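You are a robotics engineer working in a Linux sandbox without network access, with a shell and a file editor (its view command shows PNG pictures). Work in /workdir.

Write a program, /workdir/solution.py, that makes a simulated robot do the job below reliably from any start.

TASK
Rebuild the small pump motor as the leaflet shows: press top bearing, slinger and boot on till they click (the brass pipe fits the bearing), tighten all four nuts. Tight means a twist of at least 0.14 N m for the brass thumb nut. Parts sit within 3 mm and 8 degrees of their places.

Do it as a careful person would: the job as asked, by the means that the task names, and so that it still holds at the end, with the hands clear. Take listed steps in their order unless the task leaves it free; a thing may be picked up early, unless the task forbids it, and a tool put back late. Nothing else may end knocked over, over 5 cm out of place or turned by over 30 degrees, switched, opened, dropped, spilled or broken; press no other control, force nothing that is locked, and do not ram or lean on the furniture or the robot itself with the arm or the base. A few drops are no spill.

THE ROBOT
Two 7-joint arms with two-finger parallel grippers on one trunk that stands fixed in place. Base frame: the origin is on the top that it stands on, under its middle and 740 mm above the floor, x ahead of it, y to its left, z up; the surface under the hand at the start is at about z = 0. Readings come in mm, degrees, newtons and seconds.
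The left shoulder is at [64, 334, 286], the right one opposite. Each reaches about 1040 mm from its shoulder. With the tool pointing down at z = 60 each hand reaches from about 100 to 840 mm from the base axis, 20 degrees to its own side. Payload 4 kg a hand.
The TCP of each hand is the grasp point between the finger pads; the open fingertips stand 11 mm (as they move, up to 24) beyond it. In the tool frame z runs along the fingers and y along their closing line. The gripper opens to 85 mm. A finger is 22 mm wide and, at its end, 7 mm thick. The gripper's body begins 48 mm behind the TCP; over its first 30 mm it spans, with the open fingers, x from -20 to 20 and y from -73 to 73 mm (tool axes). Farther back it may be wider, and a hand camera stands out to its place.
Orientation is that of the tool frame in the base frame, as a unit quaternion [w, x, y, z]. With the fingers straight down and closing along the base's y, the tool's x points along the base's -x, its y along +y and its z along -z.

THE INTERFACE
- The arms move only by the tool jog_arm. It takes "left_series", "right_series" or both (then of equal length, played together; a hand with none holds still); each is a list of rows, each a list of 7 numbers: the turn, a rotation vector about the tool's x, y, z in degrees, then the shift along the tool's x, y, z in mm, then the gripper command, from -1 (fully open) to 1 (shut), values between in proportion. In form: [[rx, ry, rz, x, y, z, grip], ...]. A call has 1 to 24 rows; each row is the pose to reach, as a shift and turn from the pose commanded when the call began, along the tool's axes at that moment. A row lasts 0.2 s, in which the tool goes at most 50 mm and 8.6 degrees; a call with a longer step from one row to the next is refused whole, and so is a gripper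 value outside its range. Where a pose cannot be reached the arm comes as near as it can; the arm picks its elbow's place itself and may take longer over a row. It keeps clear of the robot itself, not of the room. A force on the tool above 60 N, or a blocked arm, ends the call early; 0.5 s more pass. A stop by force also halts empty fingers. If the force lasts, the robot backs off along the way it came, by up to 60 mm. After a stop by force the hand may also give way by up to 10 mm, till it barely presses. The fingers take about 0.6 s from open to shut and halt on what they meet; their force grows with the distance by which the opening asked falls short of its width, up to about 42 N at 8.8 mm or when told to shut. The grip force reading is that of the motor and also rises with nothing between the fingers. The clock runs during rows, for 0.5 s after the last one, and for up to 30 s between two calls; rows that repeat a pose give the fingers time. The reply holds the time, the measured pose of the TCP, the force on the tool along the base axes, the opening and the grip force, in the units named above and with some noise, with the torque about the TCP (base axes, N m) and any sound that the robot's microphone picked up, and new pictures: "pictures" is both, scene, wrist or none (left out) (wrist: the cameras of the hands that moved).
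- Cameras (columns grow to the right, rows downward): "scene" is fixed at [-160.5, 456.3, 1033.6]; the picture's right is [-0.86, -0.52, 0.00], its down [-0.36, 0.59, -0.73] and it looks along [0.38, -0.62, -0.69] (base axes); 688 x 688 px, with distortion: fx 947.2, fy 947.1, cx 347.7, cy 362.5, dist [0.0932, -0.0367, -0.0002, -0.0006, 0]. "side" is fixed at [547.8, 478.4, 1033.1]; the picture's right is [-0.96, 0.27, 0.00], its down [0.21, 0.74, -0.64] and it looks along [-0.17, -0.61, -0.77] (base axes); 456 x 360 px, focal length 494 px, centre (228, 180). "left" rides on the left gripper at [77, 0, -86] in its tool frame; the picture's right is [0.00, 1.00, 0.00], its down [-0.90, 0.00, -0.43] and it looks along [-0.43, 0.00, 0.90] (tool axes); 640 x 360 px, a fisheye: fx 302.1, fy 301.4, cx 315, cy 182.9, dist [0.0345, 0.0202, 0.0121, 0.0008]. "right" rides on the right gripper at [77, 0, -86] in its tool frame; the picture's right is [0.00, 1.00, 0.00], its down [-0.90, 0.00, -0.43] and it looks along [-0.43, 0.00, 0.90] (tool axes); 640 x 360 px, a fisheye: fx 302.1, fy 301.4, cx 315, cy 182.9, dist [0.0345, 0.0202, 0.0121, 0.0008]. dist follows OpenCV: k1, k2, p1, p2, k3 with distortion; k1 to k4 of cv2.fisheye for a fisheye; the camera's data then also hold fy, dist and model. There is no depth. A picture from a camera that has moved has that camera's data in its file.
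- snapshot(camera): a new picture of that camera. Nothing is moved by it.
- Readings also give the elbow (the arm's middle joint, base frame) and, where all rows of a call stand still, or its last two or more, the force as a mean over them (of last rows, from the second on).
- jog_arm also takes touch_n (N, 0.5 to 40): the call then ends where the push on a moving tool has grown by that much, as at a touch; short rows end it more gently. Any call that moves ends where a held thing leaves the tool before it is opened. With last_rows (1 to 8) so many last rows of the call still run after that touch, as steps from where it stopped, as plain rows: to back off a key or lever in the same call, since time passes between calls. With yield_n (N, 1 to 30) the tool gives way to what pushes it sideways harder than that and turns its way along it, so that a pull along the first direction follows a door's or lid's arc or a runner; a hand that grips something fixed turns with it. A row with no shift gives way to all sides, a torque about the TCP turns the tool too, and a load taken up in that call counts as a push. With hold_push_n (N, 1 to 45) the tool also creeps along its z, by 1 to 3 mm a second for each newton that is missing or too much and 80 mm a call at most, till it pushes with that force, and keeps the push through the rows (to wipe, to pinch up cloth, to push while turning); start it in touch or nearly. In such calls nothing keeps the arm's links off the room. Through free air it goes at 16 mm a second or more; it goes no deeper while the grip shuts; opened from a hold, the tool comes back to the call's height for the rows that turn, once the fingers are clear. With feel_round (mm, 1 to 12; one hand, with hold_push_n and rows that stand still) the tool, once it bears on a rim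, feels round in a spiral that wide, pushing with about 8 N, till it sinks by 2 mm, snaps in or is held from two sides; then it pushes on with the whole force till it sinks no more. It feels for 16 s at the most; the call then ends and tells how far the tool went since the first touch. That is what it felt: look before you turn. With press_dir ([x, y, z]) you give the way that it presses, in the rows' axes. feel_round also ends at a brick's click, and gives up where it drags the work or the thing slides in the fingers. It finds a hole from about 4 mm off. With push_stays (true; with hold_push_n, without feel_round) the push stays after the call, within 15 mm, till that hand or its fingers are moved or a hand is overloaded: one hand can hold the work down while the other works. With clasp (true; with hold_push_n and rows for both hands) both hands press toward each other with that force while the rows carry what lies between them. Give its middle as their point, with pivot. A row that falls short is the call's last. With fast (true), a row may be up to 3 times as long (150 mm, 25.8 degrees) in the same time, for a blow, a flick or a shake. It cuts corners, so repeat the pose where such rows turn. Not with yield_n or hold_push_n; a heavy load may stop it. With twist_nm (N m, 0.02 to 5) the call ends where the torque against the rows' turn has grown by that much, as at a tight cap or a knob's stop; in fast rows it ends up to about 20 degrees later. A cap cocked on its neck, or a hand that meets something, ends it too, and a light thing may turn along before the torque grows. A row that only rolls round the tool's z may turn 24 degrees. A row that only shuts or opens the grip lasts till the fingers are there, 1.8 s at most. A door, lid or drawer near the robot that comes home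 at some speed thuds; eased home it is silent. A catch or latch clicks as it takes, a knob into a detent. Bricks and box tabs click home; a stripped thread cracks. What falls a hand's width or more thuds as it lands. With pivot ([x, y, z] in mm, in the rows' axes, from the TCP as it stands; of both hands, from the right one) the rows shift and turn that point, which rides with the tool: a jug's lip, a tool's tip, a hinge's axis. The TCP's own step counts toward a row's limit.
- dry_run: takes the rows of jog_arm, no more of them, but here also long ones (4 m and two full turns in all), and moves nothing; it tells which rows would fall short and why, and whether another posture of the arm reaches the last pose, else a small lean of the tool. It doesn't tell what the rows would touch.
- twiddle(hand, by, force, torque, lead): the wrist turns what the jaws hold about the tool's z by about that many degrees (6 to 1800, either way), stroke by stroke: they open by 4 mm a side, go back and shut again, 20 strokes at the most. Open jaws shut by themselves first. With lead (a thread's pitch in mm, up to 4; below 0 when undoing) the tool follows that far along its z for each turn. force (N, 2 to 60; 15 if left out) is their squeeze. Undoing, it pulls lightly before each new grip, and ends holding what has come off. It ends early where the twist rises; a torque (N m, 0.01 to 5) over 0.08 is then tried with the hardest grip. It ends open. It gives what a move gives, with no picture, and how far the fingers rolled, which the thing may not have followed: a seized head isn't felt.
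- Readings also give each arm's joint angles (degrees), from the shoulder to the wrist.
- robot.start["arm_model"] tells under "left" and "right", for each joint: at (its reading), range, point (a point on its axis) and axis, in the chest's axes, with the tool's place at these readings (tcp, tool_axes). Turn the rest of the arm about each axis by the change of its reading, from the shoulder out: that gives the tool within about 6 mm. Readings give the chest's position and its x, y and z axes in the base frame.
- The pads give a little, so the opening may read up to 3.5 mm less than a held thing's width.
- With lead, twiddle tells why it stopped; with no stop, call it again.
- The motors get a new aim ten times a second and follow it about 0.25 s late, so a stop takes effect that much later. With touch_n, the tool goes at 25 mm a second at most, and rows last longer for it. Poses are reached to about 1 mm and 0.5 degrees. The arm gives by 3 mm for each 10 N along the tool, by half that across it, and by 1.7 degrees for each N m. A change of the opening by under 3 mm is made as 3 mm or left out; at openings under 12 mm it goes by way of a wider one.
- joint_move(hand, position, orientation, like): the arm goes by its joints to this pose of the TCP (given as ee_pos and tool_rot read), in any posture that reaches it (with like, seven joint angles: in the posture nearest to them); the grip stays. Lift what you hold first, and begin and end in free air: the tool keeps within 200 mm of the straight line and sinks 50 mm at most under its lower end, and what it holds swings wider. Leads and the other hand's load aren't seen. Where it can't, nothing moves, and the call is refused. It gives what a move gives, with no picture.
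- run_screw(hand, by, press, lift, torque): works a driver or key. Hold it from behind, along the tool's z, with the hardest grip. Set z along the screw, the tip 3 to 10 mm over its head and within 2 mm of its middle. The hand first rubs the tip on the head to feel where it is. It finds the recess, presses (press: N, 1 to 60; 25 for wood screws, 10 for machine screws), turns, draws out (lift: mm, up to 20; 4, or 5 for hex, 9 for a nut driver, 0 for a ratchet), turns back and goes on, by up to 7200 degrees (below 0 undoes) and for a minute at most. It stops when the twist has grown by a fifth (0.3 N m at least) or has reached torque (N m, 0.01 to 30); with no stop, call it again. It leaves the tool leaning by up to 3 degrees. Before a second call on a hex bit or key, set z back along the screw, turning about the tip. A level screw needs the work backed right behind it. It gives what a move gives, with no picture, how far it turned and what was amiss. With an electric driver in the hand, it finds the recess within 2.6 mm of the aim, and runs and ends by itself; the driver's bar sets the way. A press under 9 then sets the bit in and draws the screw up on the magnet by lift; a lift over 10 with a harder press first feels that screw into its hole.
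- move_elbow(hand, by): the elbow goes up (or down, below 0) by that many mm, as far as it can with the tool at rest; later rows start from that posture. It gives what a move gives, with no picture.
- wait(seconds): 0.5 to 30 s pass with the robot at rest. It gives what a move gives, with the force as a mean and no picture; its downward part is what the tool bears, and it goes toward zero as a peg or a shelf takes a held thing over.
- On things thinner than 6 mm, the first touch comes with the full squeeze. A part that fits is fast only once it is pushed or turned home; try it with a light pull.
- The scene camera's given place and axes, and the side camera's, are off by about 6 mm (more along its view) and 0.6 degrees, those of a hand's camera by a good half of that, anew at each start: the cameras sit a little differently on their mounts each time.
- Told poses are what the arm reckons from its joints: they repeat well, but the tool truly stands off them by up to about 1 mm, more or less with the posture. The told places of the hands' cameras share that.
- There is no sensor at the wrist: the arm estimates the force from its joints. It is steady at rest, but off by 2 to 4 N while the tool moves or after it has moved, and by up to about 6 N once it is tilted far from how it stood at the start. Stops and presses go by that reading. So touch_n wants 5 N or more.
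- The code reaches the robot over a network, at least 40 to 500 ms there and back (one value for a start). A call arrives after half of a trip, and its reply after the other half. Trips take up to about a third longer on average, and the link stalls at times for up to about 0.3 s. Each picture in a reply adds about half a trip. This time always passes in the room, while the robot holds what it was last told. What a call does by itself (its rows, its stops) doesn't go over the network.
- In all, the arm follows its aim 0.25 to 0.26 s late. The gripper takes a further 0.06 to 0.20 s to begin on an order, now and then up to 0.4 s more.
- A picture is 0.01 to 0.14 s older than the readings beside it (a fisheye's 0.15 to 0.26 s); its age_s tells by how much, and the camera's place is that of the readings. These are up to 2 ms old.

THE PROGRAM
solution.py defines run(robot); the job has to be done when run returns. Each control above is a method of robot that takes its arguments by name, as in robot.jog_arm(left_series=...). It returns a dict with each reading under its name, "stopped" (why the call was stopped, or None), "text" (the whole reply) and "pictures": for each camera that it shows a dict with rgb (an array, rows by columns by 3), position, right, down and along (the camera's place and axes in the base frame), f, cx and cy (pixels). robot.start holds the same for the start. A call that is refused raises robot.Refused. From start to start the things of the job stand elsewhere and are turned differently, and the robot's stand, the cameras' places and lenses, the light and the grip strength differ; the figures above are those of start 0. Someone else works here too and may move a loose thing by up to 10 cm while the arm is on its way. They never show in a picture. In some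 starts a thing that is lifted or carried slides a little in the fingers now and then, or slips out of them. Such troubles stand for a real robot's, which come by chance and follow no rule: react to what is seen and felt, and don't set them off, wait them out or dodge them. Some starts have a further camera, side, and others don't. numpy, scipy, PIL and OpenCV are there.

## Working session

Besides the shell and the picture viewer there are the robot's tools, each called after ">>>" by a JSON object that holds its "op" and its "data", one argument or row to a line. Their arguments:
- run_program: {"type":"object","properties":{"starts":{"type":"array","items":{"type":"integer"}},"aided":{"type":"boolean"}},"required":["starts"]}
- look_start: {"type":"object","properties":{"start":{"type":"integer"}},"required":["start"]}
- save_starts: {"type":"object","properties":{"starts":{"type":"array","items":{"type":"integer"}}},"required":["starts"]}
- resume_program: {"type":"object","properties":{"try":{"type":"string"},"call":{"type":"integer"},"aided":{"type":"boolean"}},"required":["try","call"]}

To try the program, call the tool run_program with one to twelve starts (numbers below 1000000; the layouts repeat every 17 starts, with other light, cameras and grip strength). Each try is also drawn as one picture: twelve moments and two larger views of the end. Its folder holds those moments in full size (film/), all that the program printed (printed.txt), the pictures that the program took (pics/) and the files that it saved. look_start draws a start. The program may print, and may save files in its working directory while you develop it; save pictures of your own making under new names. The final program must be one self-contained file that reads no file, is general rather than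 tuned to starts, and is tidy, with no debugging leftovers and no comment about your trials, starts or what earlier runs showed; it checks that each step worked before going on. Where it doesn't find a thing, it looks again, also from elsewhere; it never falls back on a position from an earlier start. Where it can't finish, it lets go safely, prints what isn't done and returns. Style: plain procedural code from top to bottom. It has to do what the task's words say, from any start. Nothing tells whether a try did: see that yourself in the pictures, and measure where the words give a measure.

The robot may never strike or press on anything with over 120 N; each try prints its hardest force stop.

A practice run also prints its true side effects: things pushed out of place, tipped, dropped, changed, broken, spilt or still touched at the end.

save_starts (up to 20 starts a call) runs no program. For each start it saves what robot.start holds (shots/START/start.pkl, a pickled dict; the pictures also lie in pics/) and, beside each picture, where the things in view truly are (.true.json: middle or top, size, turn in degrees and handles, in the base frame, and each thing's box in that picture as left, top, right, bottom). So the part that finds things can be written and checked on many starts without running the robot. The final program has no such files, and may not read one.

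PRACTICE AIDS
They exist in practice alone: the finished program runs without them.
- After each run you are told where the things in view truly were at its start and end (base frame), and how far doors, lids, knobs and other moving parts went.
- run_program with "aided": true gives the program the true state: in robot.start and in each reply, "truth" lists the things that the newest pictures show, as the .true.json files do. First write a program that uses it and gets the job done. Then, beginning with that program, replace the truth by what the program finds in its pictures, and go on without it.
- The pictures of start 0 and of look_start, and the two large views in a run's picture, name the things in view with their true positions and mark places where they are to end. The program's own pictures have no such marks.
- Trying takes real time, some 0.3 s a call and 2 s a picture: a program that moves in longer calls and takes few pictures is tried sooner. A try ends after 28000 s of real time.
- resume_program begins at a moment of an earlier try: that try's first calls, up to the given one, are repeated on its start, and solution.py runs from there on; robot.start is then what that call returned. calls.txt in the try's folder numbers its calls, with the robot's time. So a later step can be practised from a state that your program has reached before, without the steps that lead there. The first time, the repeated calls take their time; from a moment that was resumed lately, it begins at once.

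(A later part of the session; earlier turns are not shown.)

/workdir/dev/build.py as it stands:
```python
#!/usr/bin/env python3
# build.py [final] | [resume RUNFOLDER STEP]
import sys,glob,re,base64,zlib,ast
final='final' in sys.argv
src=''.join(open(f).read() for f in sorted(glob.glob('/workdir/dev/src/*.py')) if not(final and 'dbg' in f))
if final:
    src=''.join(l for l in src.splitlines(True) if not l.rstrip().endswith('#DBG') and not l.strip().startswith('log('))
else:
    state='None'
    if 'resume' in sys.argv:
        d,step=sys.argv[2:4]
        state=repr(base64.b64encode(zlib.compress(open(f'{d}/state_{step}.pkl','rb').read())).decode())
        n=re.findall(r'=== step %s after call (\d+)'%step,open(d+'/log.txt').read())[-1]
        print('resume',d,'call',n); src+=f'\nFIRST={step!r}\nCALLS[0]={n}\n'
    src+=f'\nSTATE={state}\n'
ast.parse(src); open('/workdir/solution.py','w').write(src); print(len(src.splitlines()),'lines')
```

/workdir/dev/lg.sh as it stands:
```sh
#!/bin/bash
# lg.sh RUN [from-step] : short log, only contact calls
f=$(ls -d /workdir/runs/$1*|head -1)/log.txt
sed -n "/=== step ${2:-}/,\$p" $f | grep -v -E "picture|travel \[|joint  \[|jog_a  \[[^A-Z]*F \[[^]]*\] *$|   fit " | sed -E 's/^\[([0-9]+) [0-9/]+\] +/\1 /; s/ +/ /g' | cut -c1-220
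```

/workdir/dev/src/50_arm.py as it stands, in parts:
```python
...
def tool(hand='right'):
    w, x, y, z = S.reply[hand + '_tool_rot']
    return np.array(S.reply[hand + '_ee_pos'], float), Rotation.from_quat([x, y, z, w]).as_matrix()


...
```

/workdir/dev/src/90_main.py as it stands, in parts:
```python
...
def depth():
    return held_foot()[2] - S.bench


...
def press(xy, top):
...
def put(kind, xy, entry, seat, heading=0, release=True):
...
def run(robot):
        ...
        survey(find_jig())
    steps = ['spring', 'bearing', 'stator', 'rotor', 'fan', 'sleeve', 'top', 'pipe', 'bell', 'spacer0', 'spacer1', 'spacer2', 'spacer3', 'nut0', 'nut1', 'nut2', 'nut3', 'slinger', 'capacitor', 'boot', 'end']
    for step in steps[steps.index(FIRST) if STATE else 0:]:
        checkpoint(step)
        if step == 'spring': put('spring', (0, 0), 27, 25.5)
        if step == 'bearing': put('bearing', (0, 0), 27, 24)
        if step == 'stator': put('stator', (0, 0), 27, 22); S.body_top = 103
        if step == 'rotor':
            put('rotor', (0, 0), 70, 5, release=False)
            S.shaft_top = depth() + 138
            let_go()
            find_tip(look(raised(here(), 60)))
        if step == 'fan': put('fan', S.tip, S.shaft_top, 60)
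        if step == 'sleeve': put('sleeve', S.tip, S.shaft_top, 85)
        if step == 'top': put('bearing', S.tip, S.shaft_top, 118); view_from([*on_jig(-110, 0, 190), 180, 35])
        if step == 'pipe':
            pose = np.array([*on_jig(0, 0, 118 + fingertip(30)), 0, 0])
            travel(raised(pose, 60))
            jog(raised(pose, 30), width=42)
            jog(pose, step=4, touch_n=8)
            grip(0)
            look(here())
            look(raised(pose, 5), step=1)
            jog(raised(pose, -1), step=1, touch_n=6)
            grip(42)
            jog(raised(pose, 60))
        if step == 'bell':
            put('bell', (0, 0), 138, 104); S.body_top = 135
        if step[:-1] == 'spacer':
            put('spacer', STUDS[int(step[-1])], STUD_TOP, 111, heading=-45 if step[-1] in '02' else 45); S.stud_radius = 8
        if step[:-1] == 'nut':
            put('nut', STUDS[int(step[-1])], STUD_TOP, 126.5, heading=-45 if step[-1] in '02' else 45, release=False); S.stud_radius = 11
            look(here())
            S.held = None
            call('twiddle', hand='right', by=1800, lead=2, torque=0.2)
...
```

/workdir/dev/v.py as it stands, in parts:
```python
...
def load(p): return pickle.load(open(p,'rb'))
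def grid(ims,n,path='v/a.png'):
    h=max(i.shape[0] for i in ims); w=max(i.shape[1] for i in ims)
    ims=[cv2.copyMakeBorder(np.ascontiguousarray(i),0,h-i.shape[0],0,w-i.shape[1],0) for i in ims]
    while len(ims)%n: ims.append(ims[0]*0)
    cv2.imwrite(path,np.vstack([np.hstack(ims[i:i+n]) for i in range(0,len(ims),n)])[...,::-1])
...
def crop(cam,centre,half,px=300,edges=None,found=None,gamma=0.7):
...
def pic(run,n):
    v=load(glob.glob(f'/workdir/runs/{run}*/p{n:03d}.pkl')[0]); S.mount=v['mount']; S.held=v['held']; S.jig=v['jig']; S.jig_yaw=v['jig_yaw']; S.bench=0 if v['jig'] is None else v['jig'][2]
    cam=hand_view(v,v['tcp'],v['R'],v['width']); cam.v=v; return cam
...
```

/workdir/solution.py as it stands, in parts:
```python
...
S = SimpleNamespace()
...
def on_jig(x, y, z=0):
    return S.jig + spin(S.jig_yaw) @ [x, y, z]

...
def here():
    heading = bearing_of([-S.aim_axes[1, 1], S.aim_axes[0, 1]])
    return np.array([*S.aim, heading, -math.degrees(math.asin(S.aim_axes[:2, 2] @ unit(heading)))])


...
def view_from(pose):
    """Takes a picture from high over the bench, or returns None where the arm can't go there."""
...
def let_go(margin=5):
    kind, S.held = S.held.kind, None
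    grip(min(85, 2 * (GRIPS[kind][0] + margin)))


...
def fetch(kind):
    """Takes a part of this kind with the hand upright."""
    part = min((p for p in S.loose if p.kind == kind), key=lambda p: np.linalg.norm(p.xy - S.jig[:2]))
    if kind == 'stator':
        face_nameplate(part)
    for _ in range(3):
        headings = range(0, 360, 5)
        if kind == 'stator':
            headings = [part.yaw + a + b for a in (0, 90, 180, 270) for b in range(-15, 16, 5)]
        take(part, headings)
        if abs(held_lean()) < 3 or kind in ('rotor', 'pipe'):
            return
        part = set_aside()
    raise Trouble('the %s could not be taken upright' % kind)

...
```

```bash
cd /workdir && dev/lg.sh 018 | grep -v -E "pinpoint|'touch_n': 9|gauge| take |set aside|'touch_n': 6" | sed -n '1,/step slinger/p'; sed -n '/step slinger/,$p' runs/018_start9/log.txt | grep -v -E "travel|joint|pinp|fit |picture" | sed -E 's/^\[([0-9]+) [0-9/]+\] +/\1 /; s/ +/ /g' | cut -c1-160
```

```text
284 === step spacer1 after call 284
298 jog_a {'touch_n': 7} [414.6 31.8 145.7 45. -0. ] w 14.1 F [-1.7 -0.1 1.5] 
299 jog_a {'touch_n': 5} [414.7 32.1 138. 45. -0. ] w 14.1 F [-0.4 -1.9 2. ] 
299 foot [ 34.9 -35.1 110.6]
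302 === step spacer2 after call 302
315 jog_a {'touch_n': 7} [345. 32.1 146.3 -45. 0. ] w 14.1 F [-0.6 -1.2 0.6] 
316 jog_a {'touch_n': 5} [345.2 32.2 136.9 -45. 0. ] w 14.1 F [-1.7 0.6 2.7] 
316 foot [-35.6 -35.1 109.8]
319 === step spacer3 after call 319
332 jog_a {'touch_n': 7} [344.5 103.1 145.7 45. 0. ] w 13.7 F [-1.6 0.2 2.7] 
333 jog_a {'touch_n': 5} [344.7 103.3 137.3 45. 0. ] w 13.7 F [-1.2 0.7 1.2] 
333 foot [-35.4 35.8 110.3]
336 === step nut0 after call 336
350 jog_a {'touch_n': 5} [415.9 103.2 154.8 -45. 0. ] w 22.1 F [-1. 0.8 1.6] 
350 foot [ 35.3 35.6 125.2]
352 twidd {'by': 1800, 'lead': 2, 'torque': 0.2} [ 415.6 103. 152.9 -135.2 0.6] w 32.8 F [-0.7 0.6 0.1] fingers rolled: 810.0 strokes: 6
353 === step nut1 after call 353
367 jog_a {'touch_n': 5} [415.5 32.6 153.6 45. 0. ] w 22.1 F [0.3 1.2 1.5] 
367 foot [ 34.9 -35.1 124.9]
369 twidd {'by': 1800, 'lead': 2, 'torque': 0.2} [ 415.2 32.1 151.1 -155.3 0.5] w 32.8 F [-1.4 0. 0.1] fingers rolled: 920.0 strokes: 6
370 === step nut2 after call 370
383 jog_a {'touch_n': 5} [345.1 32.5 155.1 -45. 0. ] w 22.1 F [-2.4 -0.7 1.6] 
383 foot [-35.7 -34.8 125.3]
385 twidd {'by': 1800, 'lead': 2, 'torque': 0.2} [ 345.7 32.8 153.5 -154.8 -0.1] w 33.6 F [-1.6 0. 1. ] fingers rolled: 830.0 strokes: 6
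386 === step nut3 after call 386
400 jog_a {'touch_n': 5} [344.9 103.3 156.3 45. 0. ] w 21.6 F [-1.7 -2.1 3.4] 
400 foot [-35.3 35.9 126.7]
402 twidd {'by': 1800, 'lead': 2, 'torque': 0.2} [ 345.1 103.1 151.3 -145.3 0.6] w 32.3 F [-1.8 0.4 0.5] fingers rolled: 910.0 strokes: 6
403 === step slinger after call 403
403 === step slinger after call 403
403 take slinger [181.6 219. 27.9 0. 0. ] 29.0
404 jog_a [ 344.5 102.9 204.6 -145.3 0.6] w 32.3 F [-2. -0.5 -1. ] 
406 jog_a [181.4 219.1 67.6 0. -0. ] w 29.6 F [-1.1 0.3 1. ] 
407 jog_a [180.7 219.1 41. 0. -0. ] w 29.6 F [-1.7 0.5 1.4] 
408 jog_a {'touch_n': 9} [180.7 219. 27.5 0. -0. ] w 29.6 F [0.2 0.1 0.8] 
409 jog_a [180.7 219.3 27.9 0. -0. ] w 18.1 F [ 0. -0.1 2.2] 
409 gauge slinger 0.59 [-0.03, 0.54, 0.02, -0.0] 0.73
410 jog_a [180.4 219.5 58. 0. -0. ] w 18.1 F [-1.2 -0.3 -1.7] 
412 jog_a [380.6 67.4 207.2 0. -0. ] w 18.1 F [-2.3 -0.7 1. ] 
413 jog_a [380.5 67.2 207.3 0. -0. ] w 18.1 F [-2.3 -0.7 0.5] 
413 gauge slinger 0.66 [0.58, 0.16, -0.29, -0.0] 0.65
414 jog_a [379.4 68.1 201.4 0. -0. ] w 18.1 F [-1.5 0.2 2.4] 
415 jog_a [379.7 68.5 190.5 0. -0. ] w 18.1 F [-1.7 -0.9 1.8] 
416 jog_a {'touch_n': 7} [379.8 67.8 170.5 0. -0. ] w 18.1 F [-1.2 0.4 2. ] 
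417 jog_a {'touch_n': 5} [379.9 67.6 162.2 0. -0. ] w 18.1 F [-1.9 -0.1 2.3] 
417 foot [ -0.1 -0.1 134.6]
418 jog_a [380. 67.5 159.2 0. -0. ] w 18.1 F [0.2 0.9 2. ] 
419 jog_a [379.7 67.4 159.1 0. -0. ] w 18.1 F [-1.5 0.7 5.1] 
420 jog_a [380.3 67.9 159. 0. -0. ] w 18.1 F [-2.1 -0.3 10. ] 
421 jog_a [380.4 67.9 158.9 0. -0. ] w 18.1 F [-3. 0.3 14.5] 
422 jog_a [380.3 68. 157.9 0. -0. ] w 18.1 F [-2.6 0.2 19.2] heard: snap
422 foot [ 0.5 0.5 130.3]
423 jog_a [380.3 68. 157.9 0. -0. ] w 18.1 F [-2.5 0.3 19. ] 
424 jog_a [380.1 67.7 157.7 0. -0. ] w 26.9 F [-1.8 0. 2. ] 
425 jog_a [379.1 65.9 196.9 0. -0. ] w 26.9 F [-1.1 0.1 -0.8] 
425 === step capacitor after call 425
425 take capacitor [288.2 13. 60. 205. 0. ] 37.0
427 jog_a [ 288.3 13. 110.7 -155. -0. ] w 26.9 F [-0.3 -0.8 1. ] 
428 jog_a [ 288.2 13. 111. -155. -0. ] w 36.8 F [-0.2 -0.9 0.8] 
429 jog_a [ 288.5 13.1 84. -155. -0. ] w 36.8 F [-2.4 -0.3 1.6] 
430 jog_a {'touch_n': 9} [ 288.2 12.9 60.3 -155. -0. ] w 36.8 F [-2. 1.1 1.9] 
431 jog_a [ 289.2 13.3 60.6 -155. -0. ] w 24.4 F [-1.3 0. 3.2] 
431 gauge capacitor 0.34 [0.1, 0.48, 0.0, -0.01] 0.26
432 jog_a [ 289. 12.7 90.3 -155. -0. ] w 24.4 F [-2.8 0.8 -0.7] 
433 jog_a [ 288.8 12.8 200.9 -155. -0. ] w 24.4 F [-1.9 0.6 0.3] 
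435 jog_a [380.9 147.3 113.3 90. -0. ] w 24.4 F [-0.1 0.3 0.8] 
436 jog_a [380.6 147. 112.8 90. -0. ] w 24.4 F [-0.3 0. 0.4] 
436 gauge capacitor 0.55 [-2.27, 0.46, 0.61, 2.89] 0.3
437 jog_a [380.9 147.2 107.4 90. -0. ] w 24.4 F [-1.9 0.3 0.8] 
438 jog_a [380.2 146.8 96.6 90. -0. ] w 24.4 F [-1.6 -0.2 0.7] 
439 jog_a {'touch_n': 7} [380.8 147.4 74.1 90. -0. ] w 24.4 F [-1.6 0.7 0.8] 
440 jog_a {'touch_n': 5} [380.6 147.8 72.7 90. -0. ] w 24.4 F [-0.7 0.4 1.8] stopped in row 7 : TOUCH
440 foot [ 0.2 81.2 12.1]
441 jog_a {'hold_push_n': 8, 'feel_round': 3} [379.9 148.6 72.4 90. -0. ] w 24.4 F [-0.6 -3.7 10.9] the right tool went since the first touch: [-0.9, 1.1, 0.0]
441 foot [-0.1 81.8 11.8]
442 jog_a [380.1 148.6 72.4 90. -0. ] w 24.4 F [-0.5 -3.5 10.7] 
443 jog_a [380.1 148.3 72.4 90. -0. ] w 35.3 F [ 0. -0.9 0.4] 
444 jog_a [378.5 149. 187.9 90. -0. ] w 35.3 F [-2.9 -0.1 1.1] 
444 === step boot after call 444
444 take boot [288.6 88.8 29.7 185. 15. ] 42.6
446 jog_a [ 275.8 87.2 76.3 -175. 15. ] w 35.3 F [-1. -0.6 1.1] 
447 jog_a [ 275.8 87.1 76.5 -175. 15. ] w 42.4 F [-0.9 -0.6 0.9] 
448 jog_a [ 281.9 87.6 49.9 -175. 15. ] w 42.4 F [-2.5 0.4 2.5] 
449 jog_a {'touch_n': 9} [ 287.4 88.7 29.4 -175. 15. ] w 42.4 F [-3.1 1.5 2.8] 
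450 jog_a [ 287.2 88.7 29.4 -175. 15. ] w 30.9 F [-3.1 1.5 2.7] 
450 gauge boot 0.37 [-0.11, 0.49, -0.0, 0.0] 0.22
451 jog_a [ 286.9 88.7 59.5 -175. 15. ] w 30.9 F [-1.3 1.1 1.5] 
451 set aside boot [ 218. 66.5 29.4 -168.5 15. ]
453 jog_a [ 217.8 66.4 33. -168.5 15. ] w 30.9 F [-1.9 0.1 2.2] 
454 jog_a {'touch_n': 6} [ 218.1 66.8 29.1 -168.5 15. ] w 30.9 F [-1.8 -0.1 6.4] 
455 jog_a [ 218. 66.5 29.1 -168.5 15. ] w 40.7 F [-0.5 0.8 1.8] 
456 jog_a [ 205.4 63.9 74.9 -168.5 15. ] w 40.7 F [-1.1 1.7 0.7] 
456 take boot [220.5 67.3 29.6 305. 0. ] 42.6
458 jog_a [220.7 67.4 78.3 -55. -0. ] w 43.7 F [-1.5 -0.1 -0.3] 
459 jog_a [220.4 66.4 51.6 -55. -0. ] w 43.7 F [-1.3 0.6 1.7] 
460 jog_a {'touch_n': 9} [220.6 66.3 29.3 -55. -0. ] w 43.7 F [-1.4 -0.4 2.2] 
461 jog_a [220.7 66.3 29.5 -55. -0. ] w 30.9 F [-1.4 -0.4 2.3] 
461 gauge boot 0.65 [0.32, 0.48, -0.05, -0.0] 0.82
462 jog_a [220.5 65.7 60.2 -55. -0. ] w 30.9 F [-1.8 1.5 0.3] 
463 jog_a [220.7 66. 169.4 -55. -0. ] w 30.9 F [0.1 0.6 1.3] 
465 jog_a [380.3 147.3 121.6 90. -0. ] w 30.9 F [-1.4 -0.1 -0.5] 
466 jog_a [380. 146.9 121.2 90. -0. ] w 30.9 F [-1. 0.8 0.1] 
466 gauge boot 0.61 [-1.3, -0.12, -1.27, 0.0] 0.7
467 jog_a [379.9 148.3 115.3 90. -0. ] w 30.9 F [-1.9 0.2 1.4] 
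468 jog_a [380.6 148.5 104.5 90. -0. ] w 30.9 F [-1.8 -0.2 1.4] 
469 jog_a {'touch_n': 7} [380.6 148.6 91. 90. -0. ] w 30.9 F [-1.1 1.9 2. ] stopped in row 7 : TOUCH
470 jog_a {'touch_n': 5} [380.4 148.5 91. 90. -0. ] w 30.9 F [-0.8 0.9 1.6] stopped in row 5 : TOUCH
470 foot [ 0.4 80.7 62.8]
471 jog_a {'hold_push_n': 8, 'feel_round': 3} [380.2 150.8 90.7 90. -0. ] w 30.9 F [-0.4 -4.6 10.3] the right tool went since the first touch: [-0.4, 1.9, 0.0]
471 foot [ 0.2 82.9 62.5]
472 jog_a [380.1 150.5 90.8 90. -0. ] w 40.7 F [ 0.5 -0.4 0. ] 
473 jog_a [378.6 147.4 127.2 90. -0. ] w 40.7 F [-0.7 -0.4 2. ] 
474 jog_a [380.8 148. 115.2 90. -0. ] w 0.0 F [-1.3 0.8 1.6] 
475 jog_a {'touch_n': 5} [380.9 148.5 107.7 90. -0. ] w 0.0 F [-1.4 1.1 2.6] stopped in row 12 : TOUCH
475 touch 83.49
476 jog_a [381.2 148.4 107.5 90. -0. ] w 0.0 F [-2.2 0.9 7.4] 
477 jog_a [381.8 148.6 107.4 90. -0. ] w 0.0 F [-2.6 0.4 12. ] 
478 jog_a [382. 148.7 107.2 90. -0. ] w 0.0 F [-3.1 0. 16.6] 
479 jog_a [381.5 148.5 106.2 90. -0. ] w 0.0 F [-3.1 -1.6 21.2] heard: snap
480 jog_a [381.7 148.7 106.1 90. -0. ] w 0.0 F [-4. -3.1 25.9] 
481 jog_a [381.8 148.6 106.1 90. -0. ] w 0.0 F [-4.7 -3.6 31.4] 
481 pressed 81.89
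482 jog_a [380. 144.9 136.3 90. -0. ] w 0.0 F [-0.4 0.5 0.2] 
483 jog_a [380.1 145. 136.1 90. -0. ] w 0.0 F [-0.1 0.3 0.6] 
483 === step end after call 483
```

```bash
cd /workdir && cat > /tmp/b.py <<'E'
exec(open('dev/v.py').read())
ims=[]
for run,n in (('010',20),('010',21),('010',22),('013',4),('013',5),('013',6)):
    cam=pic(run+'_start9',n); ims.append(crop(cam,cam.tcp+cam.tool@[0,0,20],21,400,gamma=0.8))
grid(ims,3)
E
python3 /tmp/b.py; python3 - <<'E'
import json
for s in range(17):
    t=json.load(open(f'/workdir/shots/{s}/pics/000_scene.true.json'))['things']
    print(s,[(i,x['centre'][:2],x['size']) for i,x in enumerate(t) if 'bearing' in x['name']])
E
```

```text
0 [(1, [256.0, -699.0], [30.0, 30.0, 9.0]), (12, [248.0, -156.0], [30.0, 30.0, 9.0])]
1 [(1, [411.0, -421.0], [30.0, 30.0, 9.0]), (12, [457.0, -137.0], [30.0, 30.0, 9.0])]
2 [(1, [156.0, -299.0], [30.0, 30.0, 9.0]), (12, [178.0, -189.0], [30.0, 30.0, 9.0])]
3 [(1, [196.0, 99.0], [30.0, 30.0, 9.0]), (12, [123.0, -176.0], [30.0, 30.0, 9.0])]
4 [(1, [317.0, -497.0], [30.0, 30.0, 9.0]), (12, [121.0, -247.0], [30.0, 30.0, 9.0])]
5 [(1, [61.0, -458.0], [30.0, 30.0, 9.0]), (12, [271.0, -59.0], [30.0, 30.0, 9.0])]
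6 [(1, [269.0, -269.0], [30.0, 30.0, 9.0]), (12, [184.0, -219.0], [30.0, 30.0, 9.0])]
7 [(1, [302.0, -504.0], [30.0, 30.0, 9.0]), (12, [457.0, -305.0], [30.0, 30.0, 9.0])]
8 [(1, [222.0, -265.0], [30.0, 30.0, 9.0]), (12, [99.0, -597.0], [30.0, 30.0, 9.0])]
9 [(1, [463.0, -384.0], [30.0, 30.0, 9.0]), (12, [109.0, -110.0], [30.0, 30.0, 9.0])]
10 [(1, [483.0, -302.0], [30.0, 30.0, 9.0]), (12, [480.0, -225.0], [30.0, 30.0, 9.0])]
11 [(1, [154.0, -207.0], [30.0, 30.0, 9.0]), (12, [221.0, -180.0], [30.0, 30.0, 9.0])]
12 [(1, [344.0, -449.0], [30.0, 30.0, 9.0]), (12, [117.0, -99.0], [30.0, 30.0, 9.0])]
13 [(1, [109.0, 104.0], [30.0, 30.0, 9.0]), (12, [170.0, 116.0], [30.0, 30.0, 9.0])]
14 [(1, [103.0, -724.0], [30.0, 30.0, 9.0]), (12, [27.0, -565.0], [30.0, 30.0, 9.0])]
15 [(1, [174.0, -397.0], [30.0, 30.0, 9.0]), (12, [233.0, -279.0], [30.0, 30.0, 9.0])]
16 [(1, [377.0, -407.0], [30.0, 30.0, 9.0]), (12, [505.0, -256.0], [30.0, 30.0, 9.0])]
```

View /workdir/v/a.png

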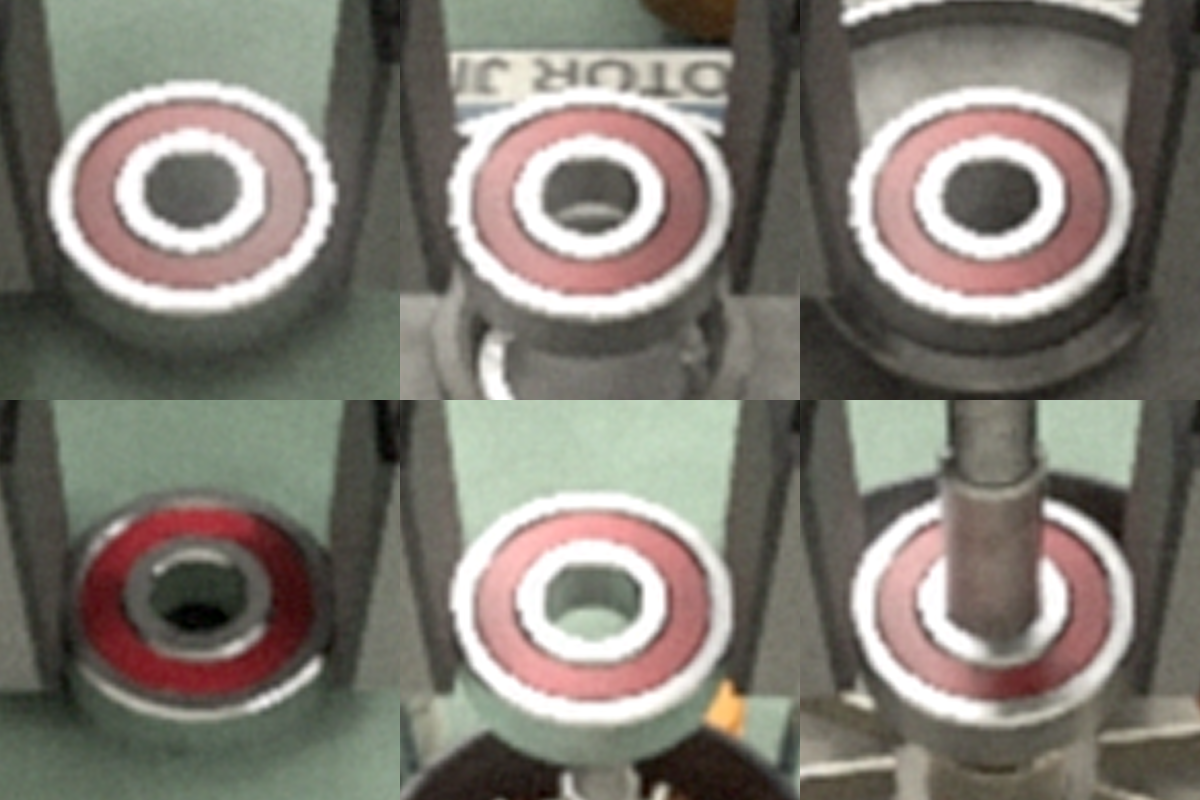

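```bash
cd /workdir && python3 - <<'E'
p='dev/src/90_main.py'; s=open(p).read()
a=s.index("        if step == 'pipe':"); b=s.index("        if step == 'bell':")
s=s[:a]+'''        if step == 'pipe':
            home = [p.xy for p in S.loose if p.kind == 'pipe'][0]
            put('pipe', S.tip, S.shaft_top, 126, release=False)
            held, pose, top = S.held, here(), depth() + 64
            let_go()
            press(S.tip, top)
            break
'''+s[b:]
s=s.replace("put('bearing', S.tip, S.shaft_top, 118); view_from([*on_jig(-110, 0, 190), 180, 35])","put('bearing', S.tip, S.shaft_top, 117.5)")
s=s.replace("put('rotor', (0, 0), 70, 5,","put('rotor', (0, 0), 70, 22,").replace("S.shaft_top, 60)","S.shaft_top, 76.5)").replace("S.shaft_top, 85)","S.shaft_top, 104)")
open(p,'w').write(s)
E
python3 dev/build.py resume runs/010_start9 bearing; sed -i 's/key=lambda p: np.linalg.norm(p.xy - S.jig\[:2\]))/key=lambda p: p.xy[1])/' solution.py; grep -c "p.xy\[1\])" solution.py
```

```text
resume runs/010_start9 call 42
1190 lines
1
```

>>> {"op": "resume_program", "data": {
  "try": "010_start9",
  "call": 42
}}

```text
start 9: the program ran to its end; ended at 418 s after 157 calls; force stops 0; side effects: none; picture: runs/019_start9/film.png
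truly, at the start (base frame, mm): wave spring middle [329.0, 178.0, 4.0], turned -3.0 degrees; small ball bearing middle [463.0, -384.0, 5.0], turned -80.0 degrees; small stator middle [252.0, -181.0, 40.0], turned -92.0 degrees; small rotor middle [170.0, -175.0, 69.0], turned -71.0 degrees; cooling fan middle [490.0, -266.0, 14.0], turned 2.0 degrees; brass shaft sleeve middle [283.0, 197.0, 6.0], turned 160.0 degrees; small end bell middle [212.0, -327.0, 16.0], turned 139.0 degrees; stud spacer middle [327.0, -115.0, 5.0], turned 111.0 degrees; stud spacer middle [478.0, 90.0, 5.0], turned -12.0 degrees; stud spacer middle [155.0, 165.0, 5.0], turned 87.0 degrees; stud spacer middle [395.0, 173.0, 5.0], turned -177.0 degrees; small capacitor middle [288.0, 14.0, 32.0], turned 172.0 degrees; small ball bearing middle [109.0, -110.0, 5.0], turned 170.0 degrees; brass thumb nut middle [231.0, -82.0, 7.0], turned 46.0 degrees; brass thumb nut middle [334.0, -238.0, 7.0], turned 8.0 degrees; brass thumb nut middle [273.0, -83.0, 7.0], turned -3.0 degrees
truly, at the end (base frame, mm): wave spring middle [381.0, 68.0, 18.0], turned 19.0 degrees; small ball bearing middle [380.0, 68.0, 26.0], turned -69.0 degrees; small stator middle [379.0, 68.0, 62.0], turned -91.0 degrees; small rotor middle [380.0, 68.0, 91.0], turned -76.0 degrees; cooling fan middle [379.0, 68.0, 90.0], turned 37.0 degrees; brass shaft sleeve middle [379.0, 68.0, 110.0], turned 159.0 degrees; small end bell middle [212.0, -327.0, 16.0], turned 139.0 degrees; stud spacer middle [327.0, -115.0, 5.0], turned 111.0 degrees; stud spacer middle [478.0, 90.0, 5.0], turned -12.0 degrees; stud spacer middle [155.0, 165.0, 5.0], turned 87.0 degrees; stud spacer middle [395.0, 173.0, 5.0], turned -177.0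 degrees; small capacitor middle [288.0, 14.0, 32.0], turned 172.0 degrees; small ball bearing middle [380.0, 68.0, 120.0], turned 167.0 degrees; brass thumb nut middle [231.0, -82.0, 7.0], turned 46.0 degrees; brass thumb nut middle [334.0, -238.0, 7.0], turned 8.0 degrees; brass thumb nut middle [273.0, -83.0, 7.0], turned -3.0 degrees
```

```bash
cd /workdir && sed -n '/step top/,$p' runs/019_start9/log.txt | grep -E "touch|foot|heard|tip|gauge|press|F \[[^]]* [0-9][0-9]\.[0-9 ]\]" | sed -E 's/^\[([0-9]+) [0-9/]+\] +/\1 /; s/ +/ /g' | cut -c1-160; grep -E "heard|feel" runs/019_start9/log.txt | cut -c1-200
```

```text
151 jog_a {'touch_n': 9} [ 108.9 -110.6 27.8 -90. -5. ] w 42.4 F [-2.2 1.7 3.1] 
152 gauge bearing 0.63 [0.36, 0.41, 0.05, 0.0] 0.62
156 jog_a {'touch_n': 6} [140.6 -51.9 27.8 -93.6 -5. ] w 30.0 F [-1.4 0.5 3.3] stopped in row 4 : TOUCH
162 jog_a {'touch_n': 9} [140.3 -52.5 27.2 0. -0. ] w 42.8 F [-1.2 1. 1.1] 
163 gauge bearing 0.81 [0.02, 0.74, 0.0, 0.0] 0.82
167 gauge bearing 0.79 [0.05, -0.08, 0.22, 0.0] 0.78
170 jog_a {'touch_n': 7} [379.4 67.5 152.8 0. 0. ] w 30.0 F [0.2 1.2 1.7] 
171 jog_a {'touch_n': 5} [379.4 67.8 145.1 0. 0. ] w 30.0 F [-1. 0.7 2.5] 
171 foot [ -0.7 0.2 117.2]
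174 tip [-0.59, -0.14, 0.0] 0.5 0.54
179 jog_a {'touch_n': 9} [495.6 -46.1 71.8 -45. -0. ] w 32.3 F [-1. 1.8 2.1] 
180 gauge pipe 0.7 [0.16, 0.36, -0.02, -0.03] 0.46
184 gauge pipe 0.71 [-0.03, 0.13, -0.76, -0.46] 0.57
187 jog_a {'touch_n': 7} [379.7 66.9 204.4 0. -0. ] w 21.6 F [-0.7 0.9 1.2] 
188 jog_a {'touch_n': 5} [379.9 67.3 198.1 0. -0. ] w 21.6 F [-1.2 0.8 3.4] 
188 foot [ -0.6 -0.2 127. ]
192 jog_a {'touch_n': 5} [379.8 67.4 214.4 0. -0. ] w 0.0 F [-1.8 0.8 2.5] stopped in row 10 : TOUCH
192 touch 190.19
194 jog_a [379.9 66.9 214.3 0. -0. ] w 0.0 F [-1.8 1.3 13.6] 
195 jog_a [380.2 67.2 214.2 0. -0. ] w 0.0 F [-1.6 -0.9 18.2] 
196 jog_a [380. 66.9 213.3 0. -0. ] w 0.0 F [-2.7 -0.8 23.2] heard: snap
197 jog_a [380. 67.4 213.3 0. -0. ] w 0.0 F [-3.4 -2.1 29.6] 
198 jog_a [379.9 66.8 213.3 0. -0. ] w 0.0 F [-2.8 -0.8 33.7] 
198 pressed 189.09
[196 412/638]     jog_a  [380.   66.9 213.3   0.   -0. ] w 0.0 F [-2.7 -0.8 23.2]  heard: snap
```

```bash
cd /workdir && cat > solution.py <<'E'
def run(robot):
    def show(r):
        new=[k for k in r if k not in robot.start and k!='truth']
        print(r['time_s'],r['right_ee_pos'],r['right_width'],r['right_ft_force'],r['right_ft_torque'],[(k,r[k]) for k in new],r['stopped'])
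    show(robot.start)
    for i in range(4):
        r=robot.twiddle(hand='right',by=1800,lead=2,torque=0.2); show(r)
        print([l for l in r['text'].splitlines() if not l.startswith(('left','right','chest'))])
        t=robot.snapshot(camera='right').get('truth',[])
        print([(x['centre'],x['yaw'],x['foot_top_z']) for x in t if 'nut' in x['name'] and x['centre'][2]>50])
E
```

```text
(no output)
```

>>> {"op": "resume_program", "data": {
  "try": "018_start9",
  "call": 351,
  "aided": true
}}

```text
start 9: the program ran to its end; ended at 946 s after 8 calls; force stops 0; side effects: none; picture: runs/020_start9/film.png
truly, at the start (base frame, mm): wave spring middle [329.0, 178.0, 4.0], turned -3.0 degrees; small ball bearing middle [463.0, -384.0, 5.0], turned -80.0 degrees; small stator middle [252.0, -181.0, 40.0], turned -92.0 degrees; small rotor middle [170.0, -175.0, 69.0], turned -71.0 degrees; cooling fan middle [490.0, -266.0, 14.0], turned 2.0 degrees; brass shaft sleeve middle [283.0, 197.0, 6.0], turned 160.0 degrees; small end bell middle [212.0, -327.0, 16.0], turned 139.0 degrees; stud spacer middle [327.0, -115.0, 5.0], turned 111.0 degrees; stud spacer middle [478.0, 90.0, 5.0], turned -12.0 degrees; stud spacer middle [155.0, 165.0, 5.0], turned 87.0 degrees; stud spacer middle [395.0, 173.0, 5.0], turned -177.0 degrees; small capacitor middle [288.0, 14.0, 32.0], turned 172.0 degrees; small ball bearing middle [109.0, -110.0, 5.0], turned 170.0 degrees; brass thumb nut middle [231.0, -82.0, 7.0], turned 46.0 degrees; brass thumb nut middle [334.0, -238.0, 7.0], turned 8.0 degrees; brass thumb nut middle [273.0, -83.0, 7.0], turned -3.0 degrees
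truly, at the end (base frame, mm): small stator middle [380.0, 69.0, 62.0], turned -89.0 degrees; small rotor middle [381.0, 68.0, 91.0], turned -64.0 degrees; cooling fan middle [381.0, 69.0, 90.0], turned 38.0 degrees; small end bell middle [381.0, 69.0, 117.0], turned 90.0 degrees; stud spacer middle [345.0, 33.0, 122.0], turned 71.0 degrees; stud spacer middle [416.0, 104.0, 115.0], turned -66.0 degrees; stud spacer middle [345.0, 103.0, 119.0], turned 77.0 degrees; stud spacer middle [415.0, 33.0, 118.0], turned -175.0 degrees; small capacitor middle [288.0, 14.0, 32.0], turned 172.0 degrees; brass thumb nut middle [231.0, -82.0, 7.0], turned 46.0 degrees; brass thumb nut middle [334.0, -238.0, 7.0], turned 8.0 degrees; brass thumb nut middle [415.0, 103.0, 126.0], turned 119.0 degrees; brass thumb nut middle [203.0, -4.0, 7.0], turned 29.0 degrees; water slinger middle [180.0, 220.0, 6.0], turned 49.0 degrees; capacitor boot middle [290.0, 89.0, 11.0], turned 105.0 degrees; brass drift pipe middle [496.0, -46.0, 32.0], turned -64.0 degrees
739.0 [416.1, 103.2, 155.0] 22.1 [-1.5, 0.9, 1.6] [-0.04, 0.01, 0.02] [] None
798.5 [415.7, 103.0, 153.1] 32.8 [-1.7, 0.0, 0.2] [0.01, -0.17, -0.08] [('fingers rolled', 810.0), ('strokes', 6)] None
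['time_s: 798.5', 'fingers rolled: 810.0', 'strokes: 6']
[([415.0, 103.0, 130.0], -139.0, [123.0, 136.0])]
869.2 [415.7, 103.2, 151.3] 32.8 [-1.6, -1.7, 0.6] [0.27, -0.15, -0.09] [('fingers rolled', 910.0), ('strokes', 6)] None
['time_s: 869.2', 'fingers rolled: 910.0', 'strokes: 6']
[([415.0, 103.0, 128.0], 26.0, [121.0, 134.0])]
933.8 [415.4, 102.9, 150.3] 32.8 [-1.9, -0.3, 0.7] [0.06, -0.14, -0.03] [('fingers rolled', 563.0), ('strokes', 6)] the twist at the wrist rose to the torque asked for
['time_s: 933.8', 'fingers rolled: 563.0', 'strokes: 6', 'stopped: the twist at the wrist rose to the torque asked for']
[([415.0, 103.0, 126.0], 132.0, [120.0, 133.0])]
945.8 [415.3, 103.0, 150.3] 32.8 [-2.2, -0.4, 0.8] [0.15, -0.34, 0.02] [('fingers rolled', 2.0), ('strokes', 2)] the twist at the wrist rose to the torque asked for
['time_s: 945.8', 'fingers rolled: 2.0', 'strokes: 2', 'stopped: the twist at the wrist rose to the torque asked for']
[([415.0, 103.0, 126.0], 119.0, [120.0, 133.0])]
```

```bash
cd /workdir; grep "=== step" runs/018_start9/log.txt runs/019_start9/log.txt | cut -d: -f2 | tr '\n' ' '; sed -n '/step fan/,/step sleeve/p' runs/019_start9/log.txt | grep -E "jog_a|joint" | cut -c1-45 | tr '\n' ' ' | sed -E 's/ +/ /g'
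```

```text
[284 626/160] === step spacer1 after call 284 [302 656/201] === step spacer2 after call 302 [319 685/243] === step spacer3 after call 319 [336 714/283] === step nut0 after call 336 [353 800/380] === step nut1 after call 353 [370 892/477] === step nut2 after call 370 [386 983/572] === step nut3 after call 386 [403 1076/688] === step slinger after call 403 [425 1117/768] === step capacitor after call 425 [444 1178/842] === step boot after call 444 [483 1278/963] === step end after call 483 [42 115/132] === step bearing after call 42 [73 171/217] === step stator after call 73 [95 223/306] === step rotor after call 95 [112 257/365] === step fan after call 112 [128 288/428] === step sleeve after call 128 [146 318/486] === step top after call 146 [174 373/568] === step pipe after call 174 [113 260/369] joint [ 489.7 -267.9 119. [114 261/372] jog_a [ 489.7 -267.5 119. [115 263/373] jog_a [ 490.8 -266.5 57. [116 264/375] jog_a {'touch_n': 9} [ 490. [117 266/378] jog_a [ 490.5 -266.8 45. [118 267/379] jog_a [ 490.6 -266.9 75. [119 270/383] joint [379.7 67.4 265.5 [120 271/385] jog_a [380. 67.4 225.3 [121 273/388] jog_a [380. 67.4 225.5 [122 274/390] jog_a [380. 67.5 219.2 [123 275/391] jog_a [380.2 67.6 207.6 [124 280/406] jog_a {'touch_n': 7} [380.3 [125 283/416] jog_a {'touch_n': 5} [380.3 [126 285/421] jog_a [380.1 67.2 121.4 [127 286/425] jog_a [379.9 66.8 119.4 [128 288/428] jog_a [380.2 67.3 194.8 
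```

```bash
cd /workdir; ls; ls dev dev/src runs; wc -l dev/src/*.py; cat dev/build.py; cat dev/lg.sh; cat dev/v.py; nproc
```

```text
dev
pics
runs
shots
solution.py
start0
v
dev:
base.py
build.py
cal007.pkl
e1.py
e2.py
e3.py
e4.py
e5.py
e6.py
exp1.py
fit0.py
fit1.py
kin.py
lg.sh
m0.py
src
state007.pkl
t1.py
t10.py
t11.py
t2.py
t3.py
t4.py
t5.py
t6.py
t7.py
t7b.py
t8.py
t9.py
u.py
v.py

dev/src:
10_head.py
12_dbg.py
15_parts.py
20_geom.py
25_hand.py
30_edges.py
35_jig.py
40_find.py
45_room.py
50_arm.py
55_survey.py
60_pick.py
90_main.py

runs:
002_start0
003_start0
004_start0
005_start0
005_start13
005_start8
006_start0
007_start0
007_start12
007_start13
007_start14
007_start15
007_start3
007_start4
007_start7
007_start9
008_start0
008_start9
009_start0
010_start9
011_start9
012_start9
013_start9
014_start9
015_start9
016_start9
017_start9
018_start9
019_start9
020_start9
   19 dev/src/10_head.py
   21 dev/src/12_dbg.py
   47 dev/src/15_parts.py
   94 dev/src/20_geom.py
   36 dev/src/25_hand.py
  116 dev/src/30_edges.py
   70 dev/src/35_jig.py
  160 dev/src/40_find.py
   75 dev/src/45_room.py
  177 dev/src/50_arm.py
   64 dev/src/55_survey.py
  178 dev/src/60_pick.py
  128 dev/src/90_main.py
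 1185 total
#!/usr/bin/env python3
# build.py [final] | [resume RUNFOLDER STEP]
import sys,glob,re,base64,zlib,ast
final='final' in sys.argv
src=''.join(open(f).read() for f in sorted(glob.glob('/workdir/dev/src/*.py')) if not(final and 'dbg' in f))
if final:
    src=''.join(l for l in src.splitlines(True) if not l.rstrip().endswith('#DBG') and not l.strip().startswith('log('))
else:
    state='None'
    if 'resume' in sys.argv:
        d,step=sys.argv[2:4]
        state=repr(base64.b64encode(zlib.compress(open(f'{d}/state_{step}.pkl','rb').read())).decode())
        n=re.findall(r'=== step %s after call (\d+)'%step,open(d+'/log.txt').read())[-1]
        print('resume',d,'call',n); src+=f'\nFIRST={step!r}\nCALLS[0]={n}\n'
    src+=f'\nSTATE={state}\n'
ast.parse(src); open('/workdir/solution.py','w').write(src); print(len(src.splitlines()),'lines')
#!/bin/bash
# lg.sh RUN [from-step] : short log, only contact calls
f=$(ls -d /workdir/runs/$1*|head -1)/log.txt
sed -n "/=== step ${2:-}/,\$p" $f | grep -v -E "picture|travel \[|joint  \[|jog_a  \[[^A-Z]*F \[[^]]*\] *$|   fit " | sed -E 's/^\[([0-9]+) [0-9/]+\] +/\1 /; s/ +/ /g' | cut -c1-220
# offline loader: exec(open('dev/v.py').read())
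import pickle,glob,json,sys,time
for _f in sorted(glob.glob('/workdir/dev/src/*.py')):
    if 'dbg' not in _f: exec(compile(open(_f).read(),_f,'exec'))
np.set_printoptions(suppress=True,precision=2,linewidth=170)
QUIET=False
def log(*a):
    if not QUIET: print(*a)
def load(p): return pickle.load(open(p,'rb'))
def grid(ims,n,path='v/a.png'):
    h=max(i.shape[0] for i in ims); w=max(i.shape[1] for i in ims)
    ims=[cv2.copyMakeBorder(np.ascontiguousarray(i),0,h-i.shape[0],0,w-i.shape[1],0) for i in ims]
    while len(ims)%n: ims.append(ims[0]*0)
    cv2.imwrite(path,np.vstack([np.hstack(ims[i:i+n]) for i in range(0,len(ims),n)])[...,::-1])
def truth(s): return json.load(open(f'/workdir/shots/{s%17}/pics/000_scene.true.json'))['things']
def crop(cam,centre,half,px=300,edges=None,found=None,gamma=0.7):
    u=project(cam,np.array(centre,float)); k=px/(2*half*302/np.linalg.norm(np.array(centre)-cam.eye))
    M=np.array([[-k,0,px/2+k*u[0]],[0,-k,px/2+k*u[1]]])
    im=cv2.warpAffine((255*(cam.rgb/255.)**gamma).astype(np.uint8),M,(px,px),flags=cv2.INTER_CUBIC)
    if edges is not None:
        for i,p in enumerate(project(cam,edges[:,:3])):
            good=found is None or (np.linalg.norm(p-found[1][i])<0.7 and found[2][i]>0.2)
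            cv2.circle(im,tuple(np.round(M@[*p,1]).astype(int).tolist()),1 if px>=250 else 0,(255,0,255) if good else (0,255,255),-1)
    return im
def show(i,centre,half,px=300):
    cam,edges=S.dbg[0][i]; return crop(cam,centre,half,px,edges,S.dbg[1][i])
def pic(run,n):
    v=load(glob.glob(f'/workdir/runs/{run}*/p{n:03d}.pkl')[0]); S.mount=v['mount']; S.held=v['held']; S.jig=v['jig']; S.jig_yaw=v['jig_yaw']; S.bench=0 if v['jig'] is None else v['jig'][2]
    cam=hand_view(v,v['tcp'],v['R'],v['width']); cam.v=v; return cam
def zoom(run,ns,box=(215,100,415,330),k=1.6,cols=4,gamma=0.7):
    grid([cv2.resize((255*(pic(run,n).rgb[box[1]:box[3],box[0]:box[2]]/255.)**gamma).astype(np.uint8),None,fx=k,fy=k,interpolation=cv2.INTER_CUBIC) for n in ns],cols)
2
```

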